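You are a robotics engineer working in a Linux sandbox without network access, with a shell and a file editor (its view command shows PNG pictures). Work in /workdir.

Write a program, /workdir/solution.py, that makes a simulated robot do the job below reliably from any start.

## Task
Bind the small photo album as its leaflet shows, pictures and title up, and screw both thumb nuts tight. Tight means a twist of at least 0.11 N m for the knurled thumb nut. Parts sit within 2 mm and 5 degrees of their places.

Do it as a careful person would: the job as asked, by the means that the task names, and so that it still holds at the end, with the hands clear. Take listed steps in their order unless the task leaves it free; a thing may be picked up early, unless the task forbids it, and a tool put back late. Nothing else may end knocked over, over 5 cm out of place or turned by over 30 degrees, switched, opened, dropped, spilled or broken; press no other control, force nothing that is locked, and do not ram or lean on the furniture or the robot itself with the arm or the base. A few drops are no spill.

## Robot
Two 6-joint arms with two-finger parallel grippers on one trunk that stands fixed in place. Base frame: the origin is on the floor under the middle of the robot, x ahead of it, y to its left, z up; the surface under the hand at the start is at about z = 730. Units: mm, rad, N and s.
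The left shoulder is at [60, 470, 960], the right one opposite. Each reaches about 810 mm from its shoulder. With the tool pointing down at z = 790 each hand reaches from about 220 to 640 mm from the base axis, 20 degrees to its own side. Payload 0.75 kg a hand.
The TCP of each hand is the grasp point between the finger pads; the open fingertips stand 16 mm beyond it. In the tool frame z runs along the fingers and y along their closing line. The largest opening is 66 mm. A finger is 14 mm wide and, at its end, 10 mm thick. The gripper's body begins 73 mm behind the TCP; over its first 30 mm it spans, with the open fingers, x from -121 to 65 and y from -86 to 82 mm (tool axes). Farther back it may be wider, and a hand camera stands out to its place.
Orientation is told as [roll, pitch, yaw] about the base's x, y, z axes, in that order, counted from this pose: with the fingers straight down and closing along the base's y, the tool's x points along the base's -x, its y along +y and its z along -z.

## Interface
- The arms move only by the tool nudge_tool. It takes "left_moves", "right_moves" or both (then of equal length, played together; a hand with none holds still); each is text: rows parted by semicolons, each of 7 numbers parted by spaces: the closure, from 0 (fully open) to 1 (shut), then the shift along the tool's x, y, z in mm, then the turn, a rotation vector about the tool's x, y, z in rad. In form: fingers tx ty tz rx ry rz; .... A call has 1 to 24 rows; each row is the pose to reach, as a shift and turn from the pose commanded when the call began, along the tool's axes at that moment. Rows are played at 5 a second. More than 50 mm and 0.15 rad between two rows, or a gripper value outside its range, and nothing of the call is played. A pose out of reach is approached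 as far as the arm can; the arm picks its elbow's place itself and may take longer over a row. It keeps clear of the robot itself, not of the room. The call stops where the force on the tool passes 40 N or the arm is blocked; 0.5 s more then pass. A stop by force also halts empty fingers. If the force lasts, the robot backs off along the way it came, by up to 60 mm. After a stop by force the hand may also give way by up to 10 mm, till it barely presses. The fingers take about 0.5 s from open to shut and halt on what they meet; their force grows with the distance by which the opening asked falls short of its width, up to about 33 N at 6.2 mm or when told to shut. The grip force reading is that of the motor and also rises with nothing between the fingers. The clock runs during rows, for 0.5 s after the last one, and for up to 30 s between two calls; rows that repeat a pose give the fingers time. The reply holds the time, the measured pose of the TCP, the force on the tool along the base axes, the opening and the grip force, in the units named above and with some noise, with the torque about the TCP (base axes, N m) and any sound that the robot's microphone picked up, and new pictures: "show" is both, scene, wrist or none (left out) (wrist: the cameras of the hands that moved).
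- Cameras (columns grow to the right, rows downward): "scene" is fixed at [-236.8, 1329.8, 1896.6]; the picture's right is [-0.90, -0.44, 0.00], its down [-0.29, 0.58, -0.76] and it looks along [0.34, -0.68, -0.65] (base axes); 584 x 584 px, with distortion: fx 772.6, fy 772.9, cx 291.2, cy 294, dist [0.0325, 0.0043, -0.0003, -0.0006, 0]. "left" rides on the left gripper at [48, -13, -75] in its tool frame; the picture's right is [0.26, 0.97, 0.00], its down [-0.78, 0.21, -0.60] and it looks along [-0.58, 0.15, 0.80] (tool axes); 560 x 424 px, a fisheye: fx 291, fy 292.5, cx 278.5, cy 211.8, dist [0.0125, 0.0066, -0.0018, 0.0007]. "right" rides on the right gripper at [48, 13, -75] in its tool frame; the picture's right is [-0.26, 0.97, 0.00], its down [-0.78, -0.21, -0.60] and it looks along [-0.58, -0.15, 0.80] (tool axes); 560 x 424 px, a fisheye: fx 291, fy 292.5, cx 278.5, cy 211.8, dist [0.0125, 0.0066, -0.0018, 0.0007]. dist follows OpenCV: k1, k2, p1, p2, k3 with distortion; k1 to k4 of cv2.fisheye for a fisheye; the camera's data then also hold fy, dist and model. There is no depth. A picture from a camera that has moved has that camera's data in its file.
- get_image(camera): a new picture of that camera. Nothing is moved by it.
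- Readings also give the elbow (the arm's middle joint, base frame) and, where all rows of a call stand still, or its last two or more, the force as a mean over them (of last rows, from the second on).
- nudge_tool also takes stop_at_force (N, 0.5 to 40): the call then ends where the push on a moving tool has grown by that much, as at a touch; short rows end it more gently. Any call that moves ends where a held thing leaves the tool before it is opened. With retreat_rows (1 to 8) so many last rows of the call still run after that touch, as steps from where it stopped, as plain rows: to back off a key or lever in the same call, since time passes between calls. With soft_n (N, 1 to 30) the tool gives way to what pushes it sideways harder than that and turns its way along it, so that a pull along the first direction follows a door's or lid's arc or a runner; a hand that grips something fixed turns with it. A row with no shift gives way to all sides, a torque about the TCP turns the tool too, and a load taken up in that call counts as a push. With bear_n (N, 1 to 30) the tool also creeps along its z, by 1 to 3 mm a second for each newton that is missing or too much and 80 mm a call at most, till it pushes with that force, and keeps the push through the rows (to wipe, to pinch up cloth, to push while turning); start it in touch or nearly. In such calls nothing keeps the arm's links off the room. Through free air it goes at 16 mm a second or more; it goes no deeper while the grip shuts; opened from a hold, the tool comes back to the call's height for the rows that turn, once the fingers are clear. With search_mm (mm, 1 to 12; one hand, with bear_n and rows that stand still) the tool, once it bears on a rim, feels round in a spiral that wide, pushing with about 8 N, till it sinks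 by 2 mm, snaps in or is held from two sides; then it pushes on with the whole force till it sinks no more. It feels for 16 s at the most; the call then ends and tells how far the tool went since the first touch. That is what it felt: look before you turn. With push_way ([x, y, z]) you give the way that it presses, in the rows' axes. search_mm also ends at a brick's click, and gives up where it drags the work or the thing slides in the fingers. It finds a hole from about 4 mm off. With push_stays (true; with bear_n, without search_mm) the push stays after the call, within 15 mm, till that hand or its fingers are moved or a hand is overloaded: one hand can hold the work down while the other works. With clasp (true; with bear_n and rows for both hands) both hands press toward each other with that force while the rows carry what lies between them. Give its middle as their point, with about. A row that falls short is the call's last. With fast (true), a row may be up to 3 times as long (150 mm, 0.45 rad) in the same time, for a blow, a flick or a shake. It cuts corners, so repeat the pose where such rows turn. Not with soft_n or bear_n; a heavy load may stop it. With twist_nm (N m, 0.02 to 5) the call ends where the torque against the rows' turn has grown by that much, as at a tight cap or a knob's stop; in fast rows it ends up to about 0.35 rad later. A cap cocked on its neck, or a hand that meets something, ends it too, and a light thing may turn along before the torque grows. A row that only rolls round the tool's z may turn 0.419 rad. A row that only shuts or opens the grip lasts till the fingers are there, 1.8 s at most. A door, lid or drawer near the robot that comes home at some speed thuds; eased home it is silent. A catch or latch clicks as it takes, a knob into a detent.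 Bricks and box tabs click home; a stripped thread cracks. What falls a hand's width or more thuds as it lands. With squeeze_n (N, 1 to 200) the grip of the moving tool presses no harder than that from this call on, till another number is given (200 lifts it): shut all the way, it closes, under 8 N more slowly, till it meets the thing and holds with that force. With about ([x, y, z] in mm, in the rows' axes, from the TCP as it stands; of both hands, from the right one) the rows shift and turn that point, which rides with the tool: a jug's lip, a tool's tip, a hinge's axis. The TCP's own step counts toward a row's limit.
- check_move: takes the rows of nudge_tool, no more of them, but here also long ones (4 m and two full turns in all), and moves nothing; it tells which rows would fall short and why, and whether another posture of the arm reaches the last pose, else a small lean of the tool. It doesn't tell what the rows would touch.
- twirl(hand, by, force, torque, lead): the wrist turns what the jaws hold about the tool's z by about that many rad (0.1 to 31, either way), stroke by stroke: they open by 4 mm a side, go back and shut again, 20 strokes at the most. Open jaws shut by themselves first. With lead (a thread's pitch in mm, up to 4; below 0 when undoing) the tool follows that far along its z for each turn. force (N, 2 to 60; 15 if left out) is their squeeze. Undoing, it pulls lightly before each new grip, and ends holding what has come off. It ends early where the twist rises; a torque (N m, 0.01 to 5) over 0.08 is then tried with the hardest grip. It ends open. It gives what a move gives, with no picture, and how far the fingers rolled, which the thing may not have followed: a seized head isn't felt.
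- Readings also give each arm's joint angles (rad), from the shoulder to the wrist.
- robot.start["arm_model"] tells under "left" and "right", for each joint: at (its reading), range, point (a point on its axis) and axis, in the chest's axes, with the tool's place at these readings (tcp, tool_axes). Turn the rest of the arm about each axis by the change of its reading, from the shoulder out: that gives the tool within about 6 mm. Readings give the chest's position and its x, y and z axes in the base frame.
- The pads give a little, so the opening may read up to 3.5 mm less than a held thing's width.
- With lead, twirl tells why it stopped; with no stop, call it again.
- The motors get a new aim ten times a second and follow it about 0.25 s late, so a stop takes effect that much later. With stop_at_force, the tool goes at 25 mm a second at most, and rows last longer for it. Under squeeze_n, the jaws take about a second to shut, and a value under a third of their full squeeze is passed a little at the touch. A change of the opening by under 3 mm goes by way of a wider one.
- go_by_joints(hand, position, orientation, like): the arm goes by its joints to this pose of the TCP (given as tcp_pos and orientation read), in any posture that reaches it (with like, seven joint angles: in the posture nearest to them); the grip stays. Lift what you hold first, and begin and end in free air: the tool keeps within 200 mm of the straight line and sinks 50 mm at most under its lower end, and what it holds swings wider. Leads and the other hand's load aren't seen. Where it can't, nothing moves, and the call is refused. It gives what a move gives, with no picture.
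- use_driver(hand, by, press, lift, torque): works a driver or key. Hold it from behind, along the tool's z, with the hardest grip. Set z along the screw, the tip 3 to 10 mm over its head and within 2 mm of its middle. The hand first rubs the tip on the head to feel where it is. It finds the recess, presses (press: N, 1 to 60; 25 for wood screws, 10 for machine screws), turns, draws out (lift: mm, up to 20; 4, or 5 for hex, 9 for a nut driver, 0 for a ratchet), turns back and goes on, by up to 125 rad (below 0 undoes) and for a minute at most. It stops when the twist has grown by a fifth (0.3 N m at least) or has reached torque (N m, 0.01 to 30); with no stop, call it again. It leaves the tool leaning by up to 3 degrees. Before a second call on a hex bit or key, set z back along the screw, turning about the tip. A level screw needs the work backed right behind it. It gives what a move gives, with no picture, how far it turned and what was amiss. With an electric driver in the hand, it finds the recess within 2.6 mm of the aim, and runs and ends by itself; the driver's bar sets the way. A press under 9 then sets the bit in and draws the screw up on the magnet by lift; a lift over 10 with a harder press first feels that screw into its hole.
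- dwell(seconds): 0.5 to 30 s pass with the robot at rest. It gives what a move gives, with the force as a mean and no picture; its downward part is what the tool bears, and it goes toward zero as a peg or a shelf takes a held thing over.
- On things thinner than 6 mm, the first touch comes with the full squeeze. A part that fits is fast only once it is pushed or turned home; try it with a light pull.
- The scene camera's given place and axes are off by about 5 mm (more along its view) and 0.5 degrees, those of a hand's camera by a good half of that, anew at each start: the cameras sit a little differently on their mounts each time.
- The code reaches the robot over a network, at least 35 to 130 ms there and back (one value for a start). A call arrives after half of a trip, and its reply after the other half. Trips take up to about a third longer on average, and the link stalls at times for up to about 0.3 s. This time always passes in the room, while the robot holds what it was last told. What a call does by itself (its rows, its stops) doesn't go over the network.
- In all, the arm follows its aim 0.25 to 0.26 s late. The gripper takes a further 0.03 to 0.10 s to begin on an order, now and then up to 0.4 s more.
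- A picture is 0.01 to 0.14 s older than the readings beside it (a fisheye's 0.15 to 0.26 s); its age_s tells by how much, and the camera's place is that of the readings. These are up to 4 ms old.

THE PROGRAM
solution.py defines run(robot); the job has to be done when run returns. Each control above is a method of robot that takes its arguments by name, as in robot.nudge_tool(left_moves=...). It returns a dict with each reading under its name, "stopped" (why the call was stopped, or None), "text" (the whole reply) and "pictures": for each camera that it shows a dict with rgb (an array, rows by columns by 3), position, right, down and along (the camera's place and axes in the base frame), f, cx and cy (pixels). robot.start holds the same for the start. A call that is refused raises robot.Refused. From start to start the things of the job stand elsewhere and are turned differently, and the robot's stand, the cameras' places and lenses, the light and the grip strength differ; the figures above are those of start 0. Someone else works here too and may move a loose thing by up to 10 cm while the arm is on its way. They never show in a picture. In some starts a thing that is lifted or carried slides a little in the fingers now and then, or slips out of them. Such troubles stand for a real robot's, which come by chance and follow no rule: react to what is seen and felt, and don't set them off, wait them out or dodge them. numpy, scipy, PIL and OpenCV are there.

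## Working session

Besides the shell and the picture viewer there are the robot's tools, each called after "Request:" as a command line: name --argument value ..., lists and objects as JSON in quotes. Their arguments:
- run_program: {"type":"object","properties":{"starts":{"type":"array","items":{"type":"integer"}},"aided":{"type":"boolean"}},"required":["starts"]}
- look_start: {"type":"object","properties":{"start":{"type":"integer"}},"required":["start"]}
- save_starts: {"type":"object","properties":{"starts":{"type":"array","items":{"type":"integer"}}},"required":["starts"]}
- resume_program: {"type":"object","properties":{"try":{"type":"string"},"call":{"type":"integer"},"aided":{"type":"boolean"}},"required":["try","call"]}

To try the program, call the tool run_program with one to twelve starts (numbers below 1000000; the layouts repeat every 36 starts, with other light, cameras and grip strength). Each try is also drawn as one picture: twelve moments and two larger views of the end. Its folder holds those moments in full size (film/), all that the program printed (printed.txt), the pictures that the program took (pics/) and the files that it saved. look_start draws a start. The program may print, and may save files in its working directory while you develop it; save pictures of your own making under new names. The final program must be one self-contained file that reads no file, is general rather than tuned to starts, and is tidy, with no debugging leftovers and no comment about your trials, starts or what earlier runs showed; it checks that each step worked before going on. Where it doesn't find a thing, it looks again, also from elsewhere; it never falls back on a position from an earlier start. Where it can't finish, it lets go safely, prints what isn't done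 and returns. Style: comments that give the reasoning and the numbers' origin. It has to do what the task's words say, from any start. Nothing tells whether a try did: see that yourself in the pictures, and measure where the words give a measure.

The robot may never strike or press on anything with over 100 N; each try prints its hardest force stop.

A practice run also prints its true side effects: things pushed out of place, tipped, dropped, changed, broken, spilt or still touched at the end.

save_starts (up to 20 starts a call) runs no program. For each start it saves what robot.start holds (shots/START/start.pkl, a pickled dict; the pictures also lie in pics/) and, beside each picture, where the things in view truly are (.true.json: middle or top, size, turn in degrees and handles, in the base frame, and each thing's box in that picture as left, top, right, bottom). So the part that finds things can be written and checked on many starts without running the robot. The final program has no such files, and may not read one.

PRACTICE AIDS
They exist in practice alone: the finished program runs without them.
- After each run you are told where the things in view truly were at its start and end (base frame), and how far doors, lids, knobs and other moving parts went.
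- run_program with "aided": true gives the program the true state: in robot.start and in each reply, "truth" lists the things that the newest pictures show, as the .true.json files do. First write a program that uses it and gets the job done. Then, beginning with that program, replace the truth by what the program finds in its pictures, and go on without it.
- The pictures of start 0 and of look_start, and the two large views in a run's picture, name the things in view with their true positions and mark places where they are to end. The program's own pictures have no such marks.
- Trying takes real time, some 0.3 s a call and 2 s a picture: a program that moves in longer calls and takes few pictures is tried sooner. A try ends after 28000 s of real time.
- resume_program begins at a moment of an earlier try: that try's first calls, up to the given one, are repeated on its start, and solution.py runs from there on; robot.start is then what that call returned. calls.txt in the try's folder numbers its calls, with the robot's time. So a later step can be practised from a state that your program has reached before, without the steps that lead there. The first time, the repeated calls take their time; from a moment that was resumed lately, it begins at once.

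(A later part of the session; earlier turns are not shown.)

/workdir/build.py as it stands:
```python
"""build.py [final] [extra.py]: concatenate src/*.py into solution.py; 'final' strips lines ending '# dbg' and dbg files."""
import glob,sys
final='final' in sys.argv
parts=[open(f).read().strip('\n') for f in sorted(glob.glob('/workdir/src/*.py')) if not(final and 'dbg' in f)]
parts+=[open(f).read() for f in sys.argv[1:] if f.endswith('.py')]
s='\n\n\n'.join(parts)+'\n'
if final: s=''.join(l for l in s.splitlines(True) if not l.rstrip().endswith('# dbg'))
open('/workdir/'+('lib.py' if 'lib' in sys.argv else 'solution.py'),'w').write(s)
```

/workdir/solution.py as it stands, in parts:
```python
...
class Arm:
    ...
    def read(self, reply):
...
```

```bash
cd /workdir; ls; ls src; wc -l src/*.py; ls runs | tail -30
```

```text
build.py
exp
lib.py
pics
runs
shots
solution.py
src
src_023
src_027
start0
tools
view
a_geometry.py
b_kinematics.py
c_camera.py
d_shapes.py
e_fitting.py
f_calibration.py
g_arm.py
h_scene.py
i_planning.py
j_survey.py
k_job.py
y_dbg.py
    85 src/a_geometry.py
   123 src/b_kinematics.py
   189 src/c_camera.py
   147 src/d_shapes.py
   236 src/e_fitting.py
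    67 src/f_calibration.py
   230 src/g_arm.py
   368 src/h_scene.py
   387 src/i_planning.py
   103 src/j_survey.py
   490 src/k_job.py
   170 src/y_dbg.py
  2595 total
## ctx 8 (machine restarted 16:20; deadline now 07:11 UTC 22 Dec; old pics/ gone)
Wrote: screw (2 torque stops, 0.125), Pull stations along axis, shortfall -> Stopped, rider check, work/leave. src_023 = copy of sources before that.
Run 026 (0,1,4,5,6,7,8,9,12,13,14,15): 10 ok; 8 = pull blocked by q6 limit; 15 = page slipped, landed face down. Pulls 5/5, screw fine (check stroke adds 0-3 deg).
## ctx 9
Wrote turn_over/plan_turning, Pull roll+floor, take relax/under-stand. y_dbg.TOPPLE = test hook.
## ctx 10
026_start4
026_start5
026_start6
026_start7
026_start8
026_start9
027_start10
027_start16
027_start17
027_start18
027_start19
027_start2
027_start20
027_start21
027_start23
027_start25
027_start3
027_start8
028_start100
028_start19
028_start20
028_start24
028_start28
028_start55
028_start56
028_start60
028_start64
028_start91
028_start92
028_start96
```

```bash
cd /workdir; cat src/k_job.py
```

```text
# ------------------------------------------------------------------------------------- the job

# Where to aim, relative to the posts, when a part has met their tips instead of going on.
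RETRIES = [(0, 0), (0, 0), (0, 1.6), (0, -1.6), (1.6, 0), (-1.6, 0)]
EMPTY = 0.6         # an opening; the thinnest part, a page's board, holds the fingers wider apart
STROKE = 2.85       # the last joint tightens from this reading to its negative; its range is 3.14
# N m: a little over the 0.11 that is asked for. The arm stops late and so twists on until the pads
# slip on the nut's rim, which they do from about 0.14 N m with a weak grip.
TWIST = 0.125

MOST_STEPS, MOST_SETBACKS, MOST_SEARCHES = 90, 12, 3    # the job itself takes about 30 steps


class Job(Hands):
    """Does one step after another, each chosen by what the pictures show at that time."""

    def __init__(self, robot):
        super().__init__(robot)
        self.scene, self.failures, self.searches = None, [], 0
        self.part, self.hold = None, None       # what is in the hand, and how
        self.waiting = None     # the same for the left hand, while both hold something
        self.low_edge = 1       # which of its long edges, by its own y, was nearer the fingertips

    @property
    def done(self):
        return self.scene is not None and sum(self.scene.nutted.values()) == 2

    def step(self):
        if self.scene is None:
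            self.scene = self.survey()
            tell(self.scene, self.arms)  # dbg
            topple(self)  # dbg
        for x, tight in self.scene.nutted.items():
            if not tight:
                return self.screw(x)
        for part in self.scene.parts:
            if self.scene.is_threaded(part.shape, part.pose):
                return self.accept(part)
        plan = choose(self.scene, self.arms, self.failures)
        if plan is None:
            self.searches += 1
            say('search for', self.scene.next_shape.name)  # dbg
            self.search(self.scene, self.searches)
            tell(self.scene)  # dbg
            return
        plan = self.approach(plan)
        if isinstance(plan, Pull):
            self.pull(plan)
        elif plan:
            wedge = plan.wedge and inverse(plan.part.pose) @ plan.wedge.pose
            self.take(plan)
            if plan.wedge:
                self.unwedge(plan.wedge, wedge)
            elif not (plan.wanted and self.seat() or plan.part.shape.is_blank and self.turn_over()):
                self.lay_down()

    def approach(self, plan):
        """Looks at a part from close by. Returns the plan as it then stands, if it still holds."""
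        self.use(plan.arm)
        say('PLAN', describe(plan))  # dbg
        self.arm.grip(FULL_OPENING)
        far, near = plan.stations(self.scene)
        self.arm.travel(far)
        views = [self.arm.look()]
        self.arm.glide(near)
        views.append(self.arm.look())
        self.scene.update(views)
        if not plan.part.seen:      # it may have been moved between the two pictures
            say('  unseen')  # dbg
            self.arm.glide(far)
            self.scene.update([views[1], self.arm.look()])
            self.arm.glide(near)
        anew = choose(self.scene, self.arms, self.failures, plan)
        say('  anew', describe(anew))  # dbg
        if anew is None or anew.arm is not plan.arm or anew.part is not plan.part:
            return None
        step = step_between(plan.tool, anew.tool)
        if np.linalg.norm(step[:3]) > 35 or np.linalg.norm(step[3:]) > 0.4:
            return None
        return anew

    def take(self, plan):
        arm, part, shape = self.arm, plan.part, plan.part.shape
        arm.grip(opening_for(shape))
        arm.glide(backed(plan.tool, 28), 10)
        arm.glide(backed(plan.tool, 14), 6)
        arm.trim(backed(plan.tool, 14), [(0, 0, FINGERTIP)], 0.9)
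        self.failures.append(plan.tool)
        # Fingers that can't reach the full depth are pressed lightly on what is beneath them.
        arm.sink(arm.tool[2, 3] - plan.tool[2, 3] + min(plan.lift, 3.0), 4)
        say('  down', sb(plan.tool, arm.tool))  # dbg
        arm.relax()
        try:
            arm.grip(0)
        except Stopped:     # the fingers have scraped along what is beneath them
            arm.take_aim()
            arm.grip(0)
        say('  closed', arm.opening, sb(plan.tool, arm.tool))  # dbg
        if not EMPTY < arm.opening < shape.width + 3:
            self.scene.parts.remove(part)       # if it is there, the next pictures will show it
            raise Setback(f"the fingers missed the {shape.name}")
        self.part, self.hold = part, centred(shape, inverse(arm.tool) @ part.pose, arm.opening)
        self.low_edge = np.sign(part.pose[:3, 1] @ arm.tool[:3, 2])
        # A part that reaches under the edge of the robot's stand is drawn out as it rises.
        below, under = arm.tool, STAND_FRONT + 5 - carry(part.pose, shape.top())[:, 0].min()
        if under > 0:
            arm.glide(backed(below, 20), 8)
        arm.glide(pose((max(under, 0), 0, 0)) @ backed(below, 45), 8)
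        view = self.measure_hold()
        self.failures.pop()
        if rider := self.scene.rider(part, arm.tool @ self.hold, view):
            arm.glide(backed(below, 12), 8)
            arm.glide(below, 4, free=False)
            self.let_go(arm.tool @ self.hold).riders.append(rider)
            raise Setback(f"the {rider.shape.name} comes up with the {shape.name}")
        self.scene.ground.free[self.scene.ground.cells(carry(part.pose, shape.top(2, 6)))] = 1

    def may_hold(self, shape):
        """Whether the opening suits a part; a page may be held by its photos, 36 mm wide."""
        least = 30 if shape.is_page else shape.width - 5
        return least < self.arm.opening < shape.width + 3

    def measure_hold(self):
        """Measures how the part sits in the fingers, where it may slide; returns the picture."""
        arm, shape = self.arm, self.part.shape
        view = arm.look()
        if not self.may_hold(shape):
            raise Setback(f"the {shape.name} has slipped")
        roll = 0.005 if shape is SPACER_STRIP else 0.06     # a spacer is too narrow to show it
        doubts = [spread(3, 1, 2, roll, 0.06, 0.015), spread(10, 2, 6, 2.5 * roll, 0.25, 0.03)]
        if shape is NUT:
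            doubts = [spread(2, 0.5, 1, 0.01, 0.01, 0.01), spread(4, 0.5, 3, 0.01, 0.01, 0.01)]
        for doubt in doubts:
            fit = Fit(shape, [view], arm.tool @ self.hold, doubt)
            say('  hold', sb(self.hold, inverse(arm.tool) @ fit.pose), 'n%d %.2f' % (fit.support, fit.share), arm.opening)  # dbg
            if believable(fit) and fit.share > 0.5:
                break
        if believable(fit):
            self.hold = inverse(arm.tool) @ fit.pose
        elif shape is not NUT:      # the fingers hide most of a nut
            raise Setback(f"the {shape.name} isn't to be seen in the fingers")
        return view

    def let_go(self, place):
        """Opens the fingers and draws back; the part is taken to lie at this pose."""
        arm, part = self.arm, self.part
        arm.relax()
        arm.grip(opening_for(part.shape))
        self.part = None
        part.put_at(place)
        arm.glide(backed(arm.tool, 50), 8)
        arm.grip(FULL_OPENING)
        return part

    def seat(self):
        """Puts the held part in its place. Returns False if it can't be done with this hold."""
        plan = plan_seating(self.scene, self.arm, self.part, self.hold)
        if plan is None:
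            return False
        return (self.set_on_post if self.part.shape is NUT else self.thread)(plan[0])

    def holding(self, place, height, aside=(0, 0)):
        """The tool's pose that has the held part at a height over a place."""
        return pose((*aside, height)) @ place @ inverse(self.hold)

    def heights(self):
        """How far each hole of the held part is above its seat."""
        return self.scene.offsets(self.part.shape, self.arm.tool @ self.hold)[1]

    def thread(self, seat):
        """Lowers a leaf over both posts. It is on once it has sunk well below their tips."""
        arm, shape, tips = self.arm, self.part.shape, POST_TOP - self.scene.stack_height
        arm.travel(self.holding(seat, tips + 35))
        self.measure_hold()
        for aside in RETRIES:
            plan = plan_seating(self.scene, arm, self.part, self.hold, [seat])
            if plan is None:
                return False
            arm.glide(self.holding(seat, tips + 15, aside), 7)
            arm.glide(self.holding(seat, tips + 5, aside), 4)
            self.measure_hold()
            arm.trim(self.holding(seat, tips + 5, aside), carry(self.hold, shape.holes), 0.6)
            say('  over', sb(raised(seat, tips), arm.tool @ self.hold))  # dbg
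            depth = np.clip(tips - plan[1], 7, 10)
            arm.sink(self.heights().mean() - tips + depth, 3)
            self.measure_hold()
            say('  in', sb(raised(seat, tips), arm.tool @ self.hold), self.heights() - tips, 'lift %.1f' % plan[1])  # dbg
            if self.heights().max() < tips - depth / 2:
                if self.heights().mean() > plan[1] + 2:
                    arm.glide(self.holding(seat, plan[1]), 4, free=False)
                self.inspect(self.let_go(seat))
                return True
            arm.glide(raised(arm.tool, 25), 6, free=False)
        raise Setback(f"the {shape.name} doesn't go onto the posts")

    def set_on_post(self, seat):
        """Lowers a nut onto its post, where it holds so that lifting it would lift the album.

        It sinks by only 3.5 mm, and a picture doesn't tell its height that well. So it is first
        touched down on the front cover, 35 mm from the post.
        """
        arm, scene = self.arm, self.scene
        beside = seat.copy()
        beside[:3, 3] = carry(scene.jig, (0.45 * scene.free_post, 10, scene.stack_height))
        arm.travel(self.holding(beside, 30))
        for aside in RETRIES:
            self.measure_hold()
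            arm.glide(self.holding(beside, 20), 8)
            arm.glide(self.holding(beside, 3), 4)
            if not arm.touch_down(5):
                raise Setback("the nut doesn't meet the front cover")
            # The picture is sure only across its line of sight.
            nut = arm.tool @ self.hold
            sight = nut[:3, 3] - arm.kinematics.camera_pose(arm.joints)[:3, 3]
            say('  gauge %.1f' % (nut[2, 3] - beside[2, 3]))  # dbg
            self.hold = inverse(arm.tool) @ pose(sight * (beside - nut)[2, 3] / sight[2]) @ nut
            arm.glide(self.holding(beside, 28), 8)
            arm.glide(self.holding(seat, NUT_SINKS + 18, aside), 8)
            arm.glide(self.holding(seat, NUT_SINKS + 5, aside), 4)
            if arm.trim(self.holding(seat, NUT_SINKS + 5, aside), [self.hold[:3, 3]], 0.5) > 2:
                arm.glide(raised(arm.tool, 15), 6)
                continue
            say('  over', sb(seat, arm.tool @ self.hold))  # dbg
            arm.sink(self.heights()[0], 3)
            arm.touch_down(3)
            say('  in', sb(seat, arm.tool @ self.hold))  # dbg
            miss, height = scene.offsets(NUT, arm.tool @ self.hold)
            if miss[0] < 4 and height[0] < 0.6 * NUT_SINKS:
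                self.let_go(seat)
                return True
            arm.glide(raised(arm.tool, 20), 6, free=False)
        raise Setback("the nut doesn't go onto its post")

    def inspect(self, part):
        """Measures where a part that was just let go has come to lie."""
        views = [self.arm.look()]
        self.arm.glide(backed(self.arm.tool, 40))
        views.append(self.arm.look())
        fit = confirmed(part.shape, views, part.pose, spread(2, 2, 3, 0.04, 0.04, 0.02), part.shape is NUT)
        say('  PLACED', part.shape.name, fit and (sb(part.pose, fit.pose), round(fit.support), round(fit.share, 2)))  # dbg
        if fit:
            part.take_over(fit)
        else:
            self.scene.parts.remove(part)
            self.look_at(self.scene, part.middle)

    def accept(self, part):
        """Takes a part that is on the posts into the album."""
        scene = self.scene
        if part.shape is NUT:
            scene.nutted[scene.free_post] = False
        else:
            if scene.offsets(part.shape, part.pose)[1].max() > 2.5:
                self.press_down(part)
            scene.stacked.append(part.shape)
        scene.parts.remove(part)
        self.failures.clear()
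        self.searches = 0
        say('DONE', part.shape.name)  # dbg

    def upright_over(self, spot):
        """Takes the arm that best reaches a spot, and returns its tool's pose, fingertips there."""
        places = [tool_pose(*spot + (0, 0, FINGERTIP), yaw) for yaw in np.arange(8) * np.pi / 4]
        options = [(reach_costs(arm, place[None])[0] + 0.1 * (arm is not self.arm), arm, place)
                   for arm in self.arms for place in places if arm.reaches(place, raised(place, 60))]
        if not options:
            raise Setback("no hand reaches the posts")
        _, arm, place = min(options, key=lambda option: option[0])
        self.use(arm)
        return place

    def press_down(self, part):
        """Pushes a leaf that hangs on the posts down, beside the hole that is higher."""
        say('  press down', self.scene.offsets(part.shape, part.pose))  # dbg
        higher = max(part.shape.holes, key=lambda hole: carry(part.pose, hole)[2])
        spot = carry(part.pose, higher * (0.6, 1, 1))
        place = self.upright_over(np.r_[spot[:2], JIG_TOP + self.scene.stack_height])
        self.arm.grip(0)
        self.arm.travel(raised(place, 45))
        self.arm.glide(raised(place, -2), 4, free=False)
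        self.arm.glide(raised(place, 45), 10)

    def lay_down(self):
        """Lays the held part where it is out of the way and easy to take again."""
        arm, part = self.arm, self.part
        grasp = inverse(self.hold)
        if part.shape is NUT:       # as nearly upright as the hand can set it down
            grasp = (tool_pose(0, 0, NUT_HEAD + 1.5, 0, np.clip(tilt_of(grasp), TILTS[0], TILTS[-1]))
                     @ pose(-carry(self.hold, (0, 0, NUT_HEAD))))
        elif arm.opening < part.shape.height + 1:   # on its edge; leaning, it falls back as it lay
            grasp = (pose((0, self.low_edge * part.shape.width / 2, 2), (self.low_edge * 0.35, 0, 0))
                     @ inverse(centred(SPACER_STRIP, self.hold, 0)))
        place = plan_parking(self.scene, self.arms, arm, part, grasp)
        say('  lay down', place is not None and show(place))  # dbg
        if place is None:
            place, grasp = part.pose, inverse(self.hold)
        arm.travel(backed(place @ grasp, 45))
        if part.shape is not NUT:
            with contextlib.suppress(Setback):      # if it can't be seen, it is laid down blindly
                self.measure_hold()
                grasp = inverse(self.hold)
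        arm.glide(backed(place @ grasp, 14), 10)
        arm.glide(place @ grasp, 5, free=False)
        self.let_go(place).laid = True

    def turn_over(self):
        """Tips the held leaf onto its other side. Returns False if this hold doesn't allow it."""
        plan = plan_turning(self.scene, self.arm, self.part, inverse(self.hold))
        say('  turn over', plan and (show(plan[0]), plan[1], self.arm.joints_for(plan[0])))  # dbg
        if plan is None:
            return False
        tool, spot = plan
        self.arm.travel(raised(tool, 120))
        self.arm.glide(raised(tool, 15))
        self.arm.glide(raised(tool, -2), 5, free=False)
        self.scene.parts.remove(self.let_go(pose(spot)))
        self.look_at(self.scene, spot)
        tell(self.scene)  # dbg
        return True

    def unwedge(self, spacer, wedge):
        """Draws a spacer out of the held page with the other hand, and lays both down."""
        holder, (left, right) = self.arm, self.arms
        helper = right if holder is left else left
        place, grasp, drawn = plan_parting(holder, helper, self.hold, wedge)
        say('  parting', show(place), show(grasp), show(drawn), holder.joints_for(place @ inverse(self.hold)), helper.joints_for(place @ grasp))  # dbg
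        holder.travel(place @ inverse(self.hold))
        self.measure_hold()
        place = holder.tool @ self.hold
        try:
            helper.grip(40)
            helper.travel(place @ grasp @ pose((0, 0, -90)))
            helper.glide(place @ grasp, 10)
            helper.look()  # dbg
            helper.grip(0)
            say('  gripped', sb(place @ grasp, helper.tool), helper.opening)  # dbg
            if not abs(helper.opening - SPACER_WIDTH) < 4:
                raise Setback("the second hand missed the spacer")
            grip = centred(SPACER_STRIP, inverse(helper.tool) @ place @ wedge, helper.opening)
            experiment(self, holder, helper, place, grasp, drawn, wedge)  # dbg
        except Setback:
            helper.take_aim()
            helper.grip(40)
            helper.glide(helper.tool @ pose((0, 0, -70)))
            helper.park()
            raise
        # The left hand waits, since the table reaches under it there.
        loads = {holder: (self.part, self.hold), helper: (spacer, grip)}
        self.arm, (self.part, self.hold), self.waiting = right, loads[right], loads[left]
        left.park()
        self.get_clear()

    def pull(self, plan):
        arm = self.arm
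        self.failures.append(plan.tool)
        arm.grip(0)
        arm.glide(plan.tool @ pose((0, 0, -40)), 10)
        arm.glide(plan.tool @ pose((0, 0, -12)), 8)
        arm.glide(raised(plan.tool, -1.5), 4, free=False)
        say('  hook', sb(plan.tool, arm.tool))  # dbg
        arm.glide(pose(plan.way) @ raised(plan.tool, -1.5), 6, free=False)
        arm.glide(pose(-0.15 * plan.way) @ raised(arm.tool, 8), 6, free=False)
        arm.rise()
        self.scene.parts.remove(plan.part)
        self.look_at(self.scene, plan.part.middle + plan.way / 2)

    def screw(self, x):
        """Runs a nut down its post, in strokes of the last joint alone, until it resists twice.

        The arm stops a quarter of a second late, and meanwhile the fingers roll off a nut that is
        fast. So the strokes are slow, and slower still once the nut has resisted.
        """
        top = self.upright_over(self.scene.post(x)[:3, 3] - (0, 0, 1))
        arm, resisted = self.arm, False
        top = top @ pose(rotation=(0, 0, arm.joints_for(top)[5] * arm.kinematics.unscrews - STROKE))
        arm.grip(opening_for(NUT))
        arm.travel(raised(top, 30))
        for stroke in range(16):
            place = raised(top, -0.5 * min(stroke, 6))      # the nut sinks 0.7 mm with a stroke
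            miss = (arm.tool - place)[:3, 3]
            if np.linalg.norm(miss) > 4:
                arm.glide(raised(place, 14), 6)
                arm.glide(raised(place, 1), 4)
            elif miss[2] > 1:
                arm.press(miss[2])
            arm.trim(place, [(0, 0, FINGERTIP)], 0.6 if stroke == 0 or resisted else 1.2)
            arm.relax()
            arm.grip(0)
            if not self.may_hold(NUT):
                del self.scene.nutted[x]
                raise Setback("there is no nut on the post")
            before = arm.tool  # dbg
            if stroke % 8 == 0 and not resisted:        # a light push makes the thread catch
                arm.press(3)
            try:
                arm.roll(*((STROKE - 1.5, 0.07) if resisted else (-STROKE, 0.22)), twist_nm=TWIST)
                resisted = False
                say('    ', stroke, 'free', (before - place)[:3, 3], (arm.tool - place)[:3, 3], arm.last[arm.side + '_ft_torque'][2], arm.last[arm.side + '_gripper_force'])  # dbg
            except Stopped as stop:
                twisted = "torque" in str(stop)
                self.scene.nutted[x], resisted = resisted and twisted, twisted
                say('    ', stroke, 'STOP', (before - place)[:3, 3], (arm.tool - place)[:3, 3], 'at %.2f' % (arm.joints[5] * arm.kinematics.unscrews), arm.last[arm.side + '_gripper_force'])  # dbg
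                arm.take_aim()
            arm.relax()
            arm.grip(opening_for(NUT))
            spy(arm, stroke)  # dbg
            if self.scene.nutted[x]:
                arm.glide(raised(arm.tool, 50), 8)
                return
            if np.linalg.norm((arm.tool - place)[:2, 3]) > 3:
                arm.glide(raised(arm.tool, 20), 6)
            arm.roll(STROKE)
        raise Setback("the nut doesn't come tight")

    def get_clear(self):
        """After a setback: draws the hand up and lays down what it still holds."""
        arm, scene = self.arm, self.scene
        arm.take_aim()
        arm.grip(0 if self.part else min(FULL_OPENING, max(arm.opening + 8, opening_for(NUT))))
        if self.part and arm.opening < EMPTY:
            scene.parts.remove(self.part)
            self.part = None
        elif self.part and scene.is_threaded(self.part.shape, arm.tool @ self.hold):
            self.let_go(arm.tool @ self.hold)
        arm.rise()
        if self.part:
            self.lay_down()
        if self.waiting:
            self.use(self.arms[0])
            (self.part, self.hold), self.waiting = self.waiting, None
            self.get_clear()

    def recover(self):
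        """Gets clear and looks at what has become of the spot where the hand was."""
        spot = carry(self.arm.tool, (0, 0, FINGERTIP))
        self.get_clear()
        if self.scene:
            self.look_at(self.scene, spot)
            tell(self.scene)  # dbg

    def work(self):
        """Goes on until the album is bound, or until too many steps have failed."""
        setbacks, shaken = [], False
        for _ in range(MOST_STEPS):
            try:
                if shaken:
                    self.recover()
                shaken = False
                self.step()
            except (Setback, self.arm.robot.Refused, np.linalg.LinAlgError) as setback:
                say('SETBACK', setback)  # dbg
                setbacks, shaken = setbacks + [setback], True
            if self.done or len(setbacks) > MOST_SETBACKS or self.searches > MOST_SEARCHES:
                break
            if self.arm.robot.n > CAP: break  # dbg
        print('setbacks', len(setbacks), 'calls', self.arm.robot.n, 'cpu %.0f' % time.process_time())  # dbg
        if setbacks and not self.done:
            print(f"The last setback was that {setbacks[-1]}.")

    def leave(self):
        """Lets go of whatever is still held, takes the hand away and tells what isn't done."""
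        for act in (self.get_clear, self.arm.park):
            with contextlib.suppress(Setback, self.arm.robot.Refused):
                act()
        stacked, nutted = (self.scene.stacked, self.scene.nutted) if self.scene else ([], {})
        undone = [f"the {shape.name} isn't on the posts" for shape in LEAVES[len(stacked):]]
        undone += ["a thumb nut isn't tight"] * (2 - sum(nutted.values()))
        print("Not done: " + "; ".join(undone) + "." if undone else "The album is bound.")


def centred(shape, hold, opening):
    """A hold as the jaws make it: they turn a part square and push it to their middle."""
    if shape is NUT:
        return pose((0, -carry(hold, (0, 0, NUT_HEAD))[1], 0)) @ hold
    side = np.sign(hold[1, 1])
    along = unit(hold[:3, 0] * (1, 0, 1))
    across = (0, side, 0) if shape is SPACER_STRIP else unit(hold[:3, 1] - hold[:3, 1] @ along * along)
    # A page that is held by its photos sits off the middle; the pads give by about 1.3 mm.
    aside = side * max(0.0, shape.width - opening - 1.3) / 2 * shape.is_page
    return pose((hold[0, 3], aside, hold[2, 3]),
                np.column_stack([along, across, np.cross(along, across)]))


def run(robot):
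    robot = Tap(robot)  # dbg
    job = Job(robot)
    try:
        job.work()
    finally:
        job.leave()
```

```bash
cd /workdir; python build.py lib; python build.py; python -c "import ast;ast.parse(open('solution.py').read())"; cat src/y_dbg.py
```

```text
import pickle, time, sys, os, types, io
LOG = []
LIVE = [None]


def say(*a):
    if LIVE[0] is None or LIVE[0].__dict__.get('offline'):
        print(*a)
    else:
        with open('say.txt', 'a') as f:
            print('[%d %.0fs]' % (LIVE[0].n, time.process_time()), *a, file=f)


CAP = 1250


def spy(arm, stroke):
    if 'truth' in arm.robot.start and stroke > 4:
        r = arm.play([arm.aim] * 2, show='wrist')
        say('      spy', [(t['centre'], t['yaw']) for t in r['truth'] if 'nut' in t['name'] and t['centre'][2] > 770])


def record(arm, what, data):
    if what == 'play':
        arm.last = data
    elif what == 'look':
        data.number = LIVE[0].n
    elif what == 'follow':
        LOG.append(dict(n=LIVE[0].n, h=arm.side, aim=arm.aim, q=arm.joints, **data))


class Tap:
    """Logs the replies (without pictures' pixels) so that a try can be replayed offline."""
    def __init__(self, robot, n=0):
        self.robot, self.n, self.start, self.Refused = robot, n, robot.start, robot.Refused
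        LIVE[0] = self
        np.set_printoptions(precision=2, suppress=True, linewidth=200)
        self.keep('start', {}, robot.start)

    def keep(self, name, args, reply):
        slim = dict(reply, pictures={k: {a: b for a, b in p.items() if a != 'rgb'} for k, p in (reply.get('pictures') or {}).items()})
        with open('calls.pkl', 'ab') as f:
            pickle.dump((self.n, name, args, slim), f)

    def __getattr__(self, name):
        def call(**args):
            reply = getattr(self.robot, name)(**args)
            self.n += 1
            self.keep(name, args, reply)
            sounds = [l for l in reply['text'].split('\n') if 'sound' in l or 'heard' in l]
            if reply.get('stopped') or sounds:
                say('   !', name, str(reply.get('stopped'))[:150], sounds)
            return reply
        return call


def named():
    return {k: v for k, v in [(s.name, s) for s in globals().values() if isinstance(s, Shape)] + [(s.name, s) for s in PAGES]
            + [(k, v) for k, v in globals().items() if isinstance(v, type) and v.__module__ == Shape.__module__]}


def freeze(obj, path):
    names = {id(v): k for k, v in named().items()}

    class P(pickle.Pickler):
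        def persistent_id(self, o):
            if o is LIVE[0]:
                return 'robot'
            if isinstance(o, np.ndarray) and o.shape[:2] == (424, 560):
                return 'picture'
            return names.get(id(o))
    with open(path, 'wb') as f:
        P(f).dump(obj)


def thaw(path):
    names = dict(named(), robot=LIVE[0], picture=None)

    class U(pickle.Unpickler):
        def persistent_load(self, k):
            return names[k]
    with open(path, 'rb') as f:
        return U(f).load()


def show(p):
    return np.r_[p[:3, 3], np.degrees(np.arctan2(p[2, 1], p[2, 2])), np.degrees(-np.arcsin(p[2, 0])), np.degrees(yaw_of(p))].round(1)


def sb(a, b):
    s = step_between(a, b)
    return np.r_[s[:3], np.degrees(s[3:])].round(1)


def tell(scene, arms=None):
    if arms and not LIVE[0].__dict__.get('offline'):
        pickle.dump(([(a.kinematics.errors, a.cast) for a in arms], scene.jig), open('cal.pkl', 'wb'))
    say('  scene:', '; '.join('%s %s n%d' % (p.shape.name[:3], show(p.pose).round().astype(int).tolist(), p.support) for p in scene.parts),
        '| rests', [show(r)[[0, 1, 5]].round().astype(int).tolist() for r, _ in scene.rests])


def describe(p):
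    if p is None:
        return 'None'
    g = inverse(p.part.pose) @ p.tool
    return '%s %s %s cost %.1f at %s n%d off %.0f tilt %.0f ask %.0f %s' % (
        type(p).__name__, p.part.shape.name, p.arm.side, p.cost, show(p.part.pose), p.part.support, carry(g, (0, 0, 16))[0] * -np.sign(g[1, 1]),
        np.degrees(tilt_of(p.tool)), np.degrees(g[2, 1]), 'lift %.1f %s' % (p.lift, 'direct' * p.direct) if isinstance(p, Grasp) else p.way)




def start_number():
    import re
    m = re.search(r'start(\d+)', os.getcwd())
    return int(m.group(1)) if m else 0


def topple(job):
    """wedge experiment: the wedged page is due first"""
    global CAP
    for part in job.scene.parts:
        if job.scene.wedge_in(part):
            say('WEDGE', part.shape.name, show(inverse(part.pose) @ job.scene.wedge_in(part).pose))
            if start_number() % 36 in (19, 20, 24):
                LEAVES[0] = part.shape
                CAP = 170


def experiment(job, holder, helper, place, grasp, drawn, wedge):
    global CAP
    CAP = 0
    variant = start_number() // 36 % 3
    a0, b0 = holder.tool, helper.tool
    own = inverse(place)

    def log(tag):
        r = helper.last
        holder.read(r)
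        rot = own[:3, :3]
        say('   ', tag, 'A', rot @ (holder.tool - a0)[:3, 3], np.degrees(rot @ turn_of(holder.tool[:3, :3] @ a0[:3, :3].T)), 'B', rot @ (helper.tool - b0)[:3, 3],
            np.degrees(rot @ turn_of(helper.tool[:3, :3] @ b0[:3, :3].T)), 'FA', rot @ r[holder.side + '_wrist_force'], 'FB', rot @ r[helper.side + '_wrist_force'], holder.opening, helper.opening)

    def go(target, tag, rows=5):
        q0, q1 = helper.aim, helper.joints_for(target)
        q1 = q1 + helper.leads(q1).mean(0)
        helper.play([q0 + (q1 - q0) * k / rows for k in range(1, rows + 1)] + [q1] * 2)
        log(tag)
    axis = unit((grasp - wedge)[:3, 3] * (1, 1, 0))
    way = axis if variant == 0 else unit((drawn - grasp)[:3, 3])
    say('variant', variant, 'way', way)
    log('start')
    move = np.eye(4)
    if variant == 2:
        t = (-9 - wedge[1, 3]) / wedge[1, 0]
        pivot = carry(wedge, (t, 0, 0))
        way = unit((pivot - inverse(job.hold)[:3, 3]) * (1, 1, 0))
        angle = np.arctan2(np.cross(axis, way)[2], axis @ way)
        for k in range(1, 6):
            trial = pose(pivot) @ pose(rotation=(0, 0, angle * k / 6)) @ pose(-pivot)
            if not helper.reaches(place @ trial @ own @ b0):
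                break
            move = trial
            go(place @ move @ own @ b0, 'arc %.0f' % np.degrees(angle * k / 6))
        helper.look()
    for d in (8, 16, 24, 35, 50, 70, 90, 110, 130):
        go(place @ pose(way * d) @ move @ own @ b0, 'pull %d' % d)
        if d in (50, 130):
            helper.look()
    holder.look()
```

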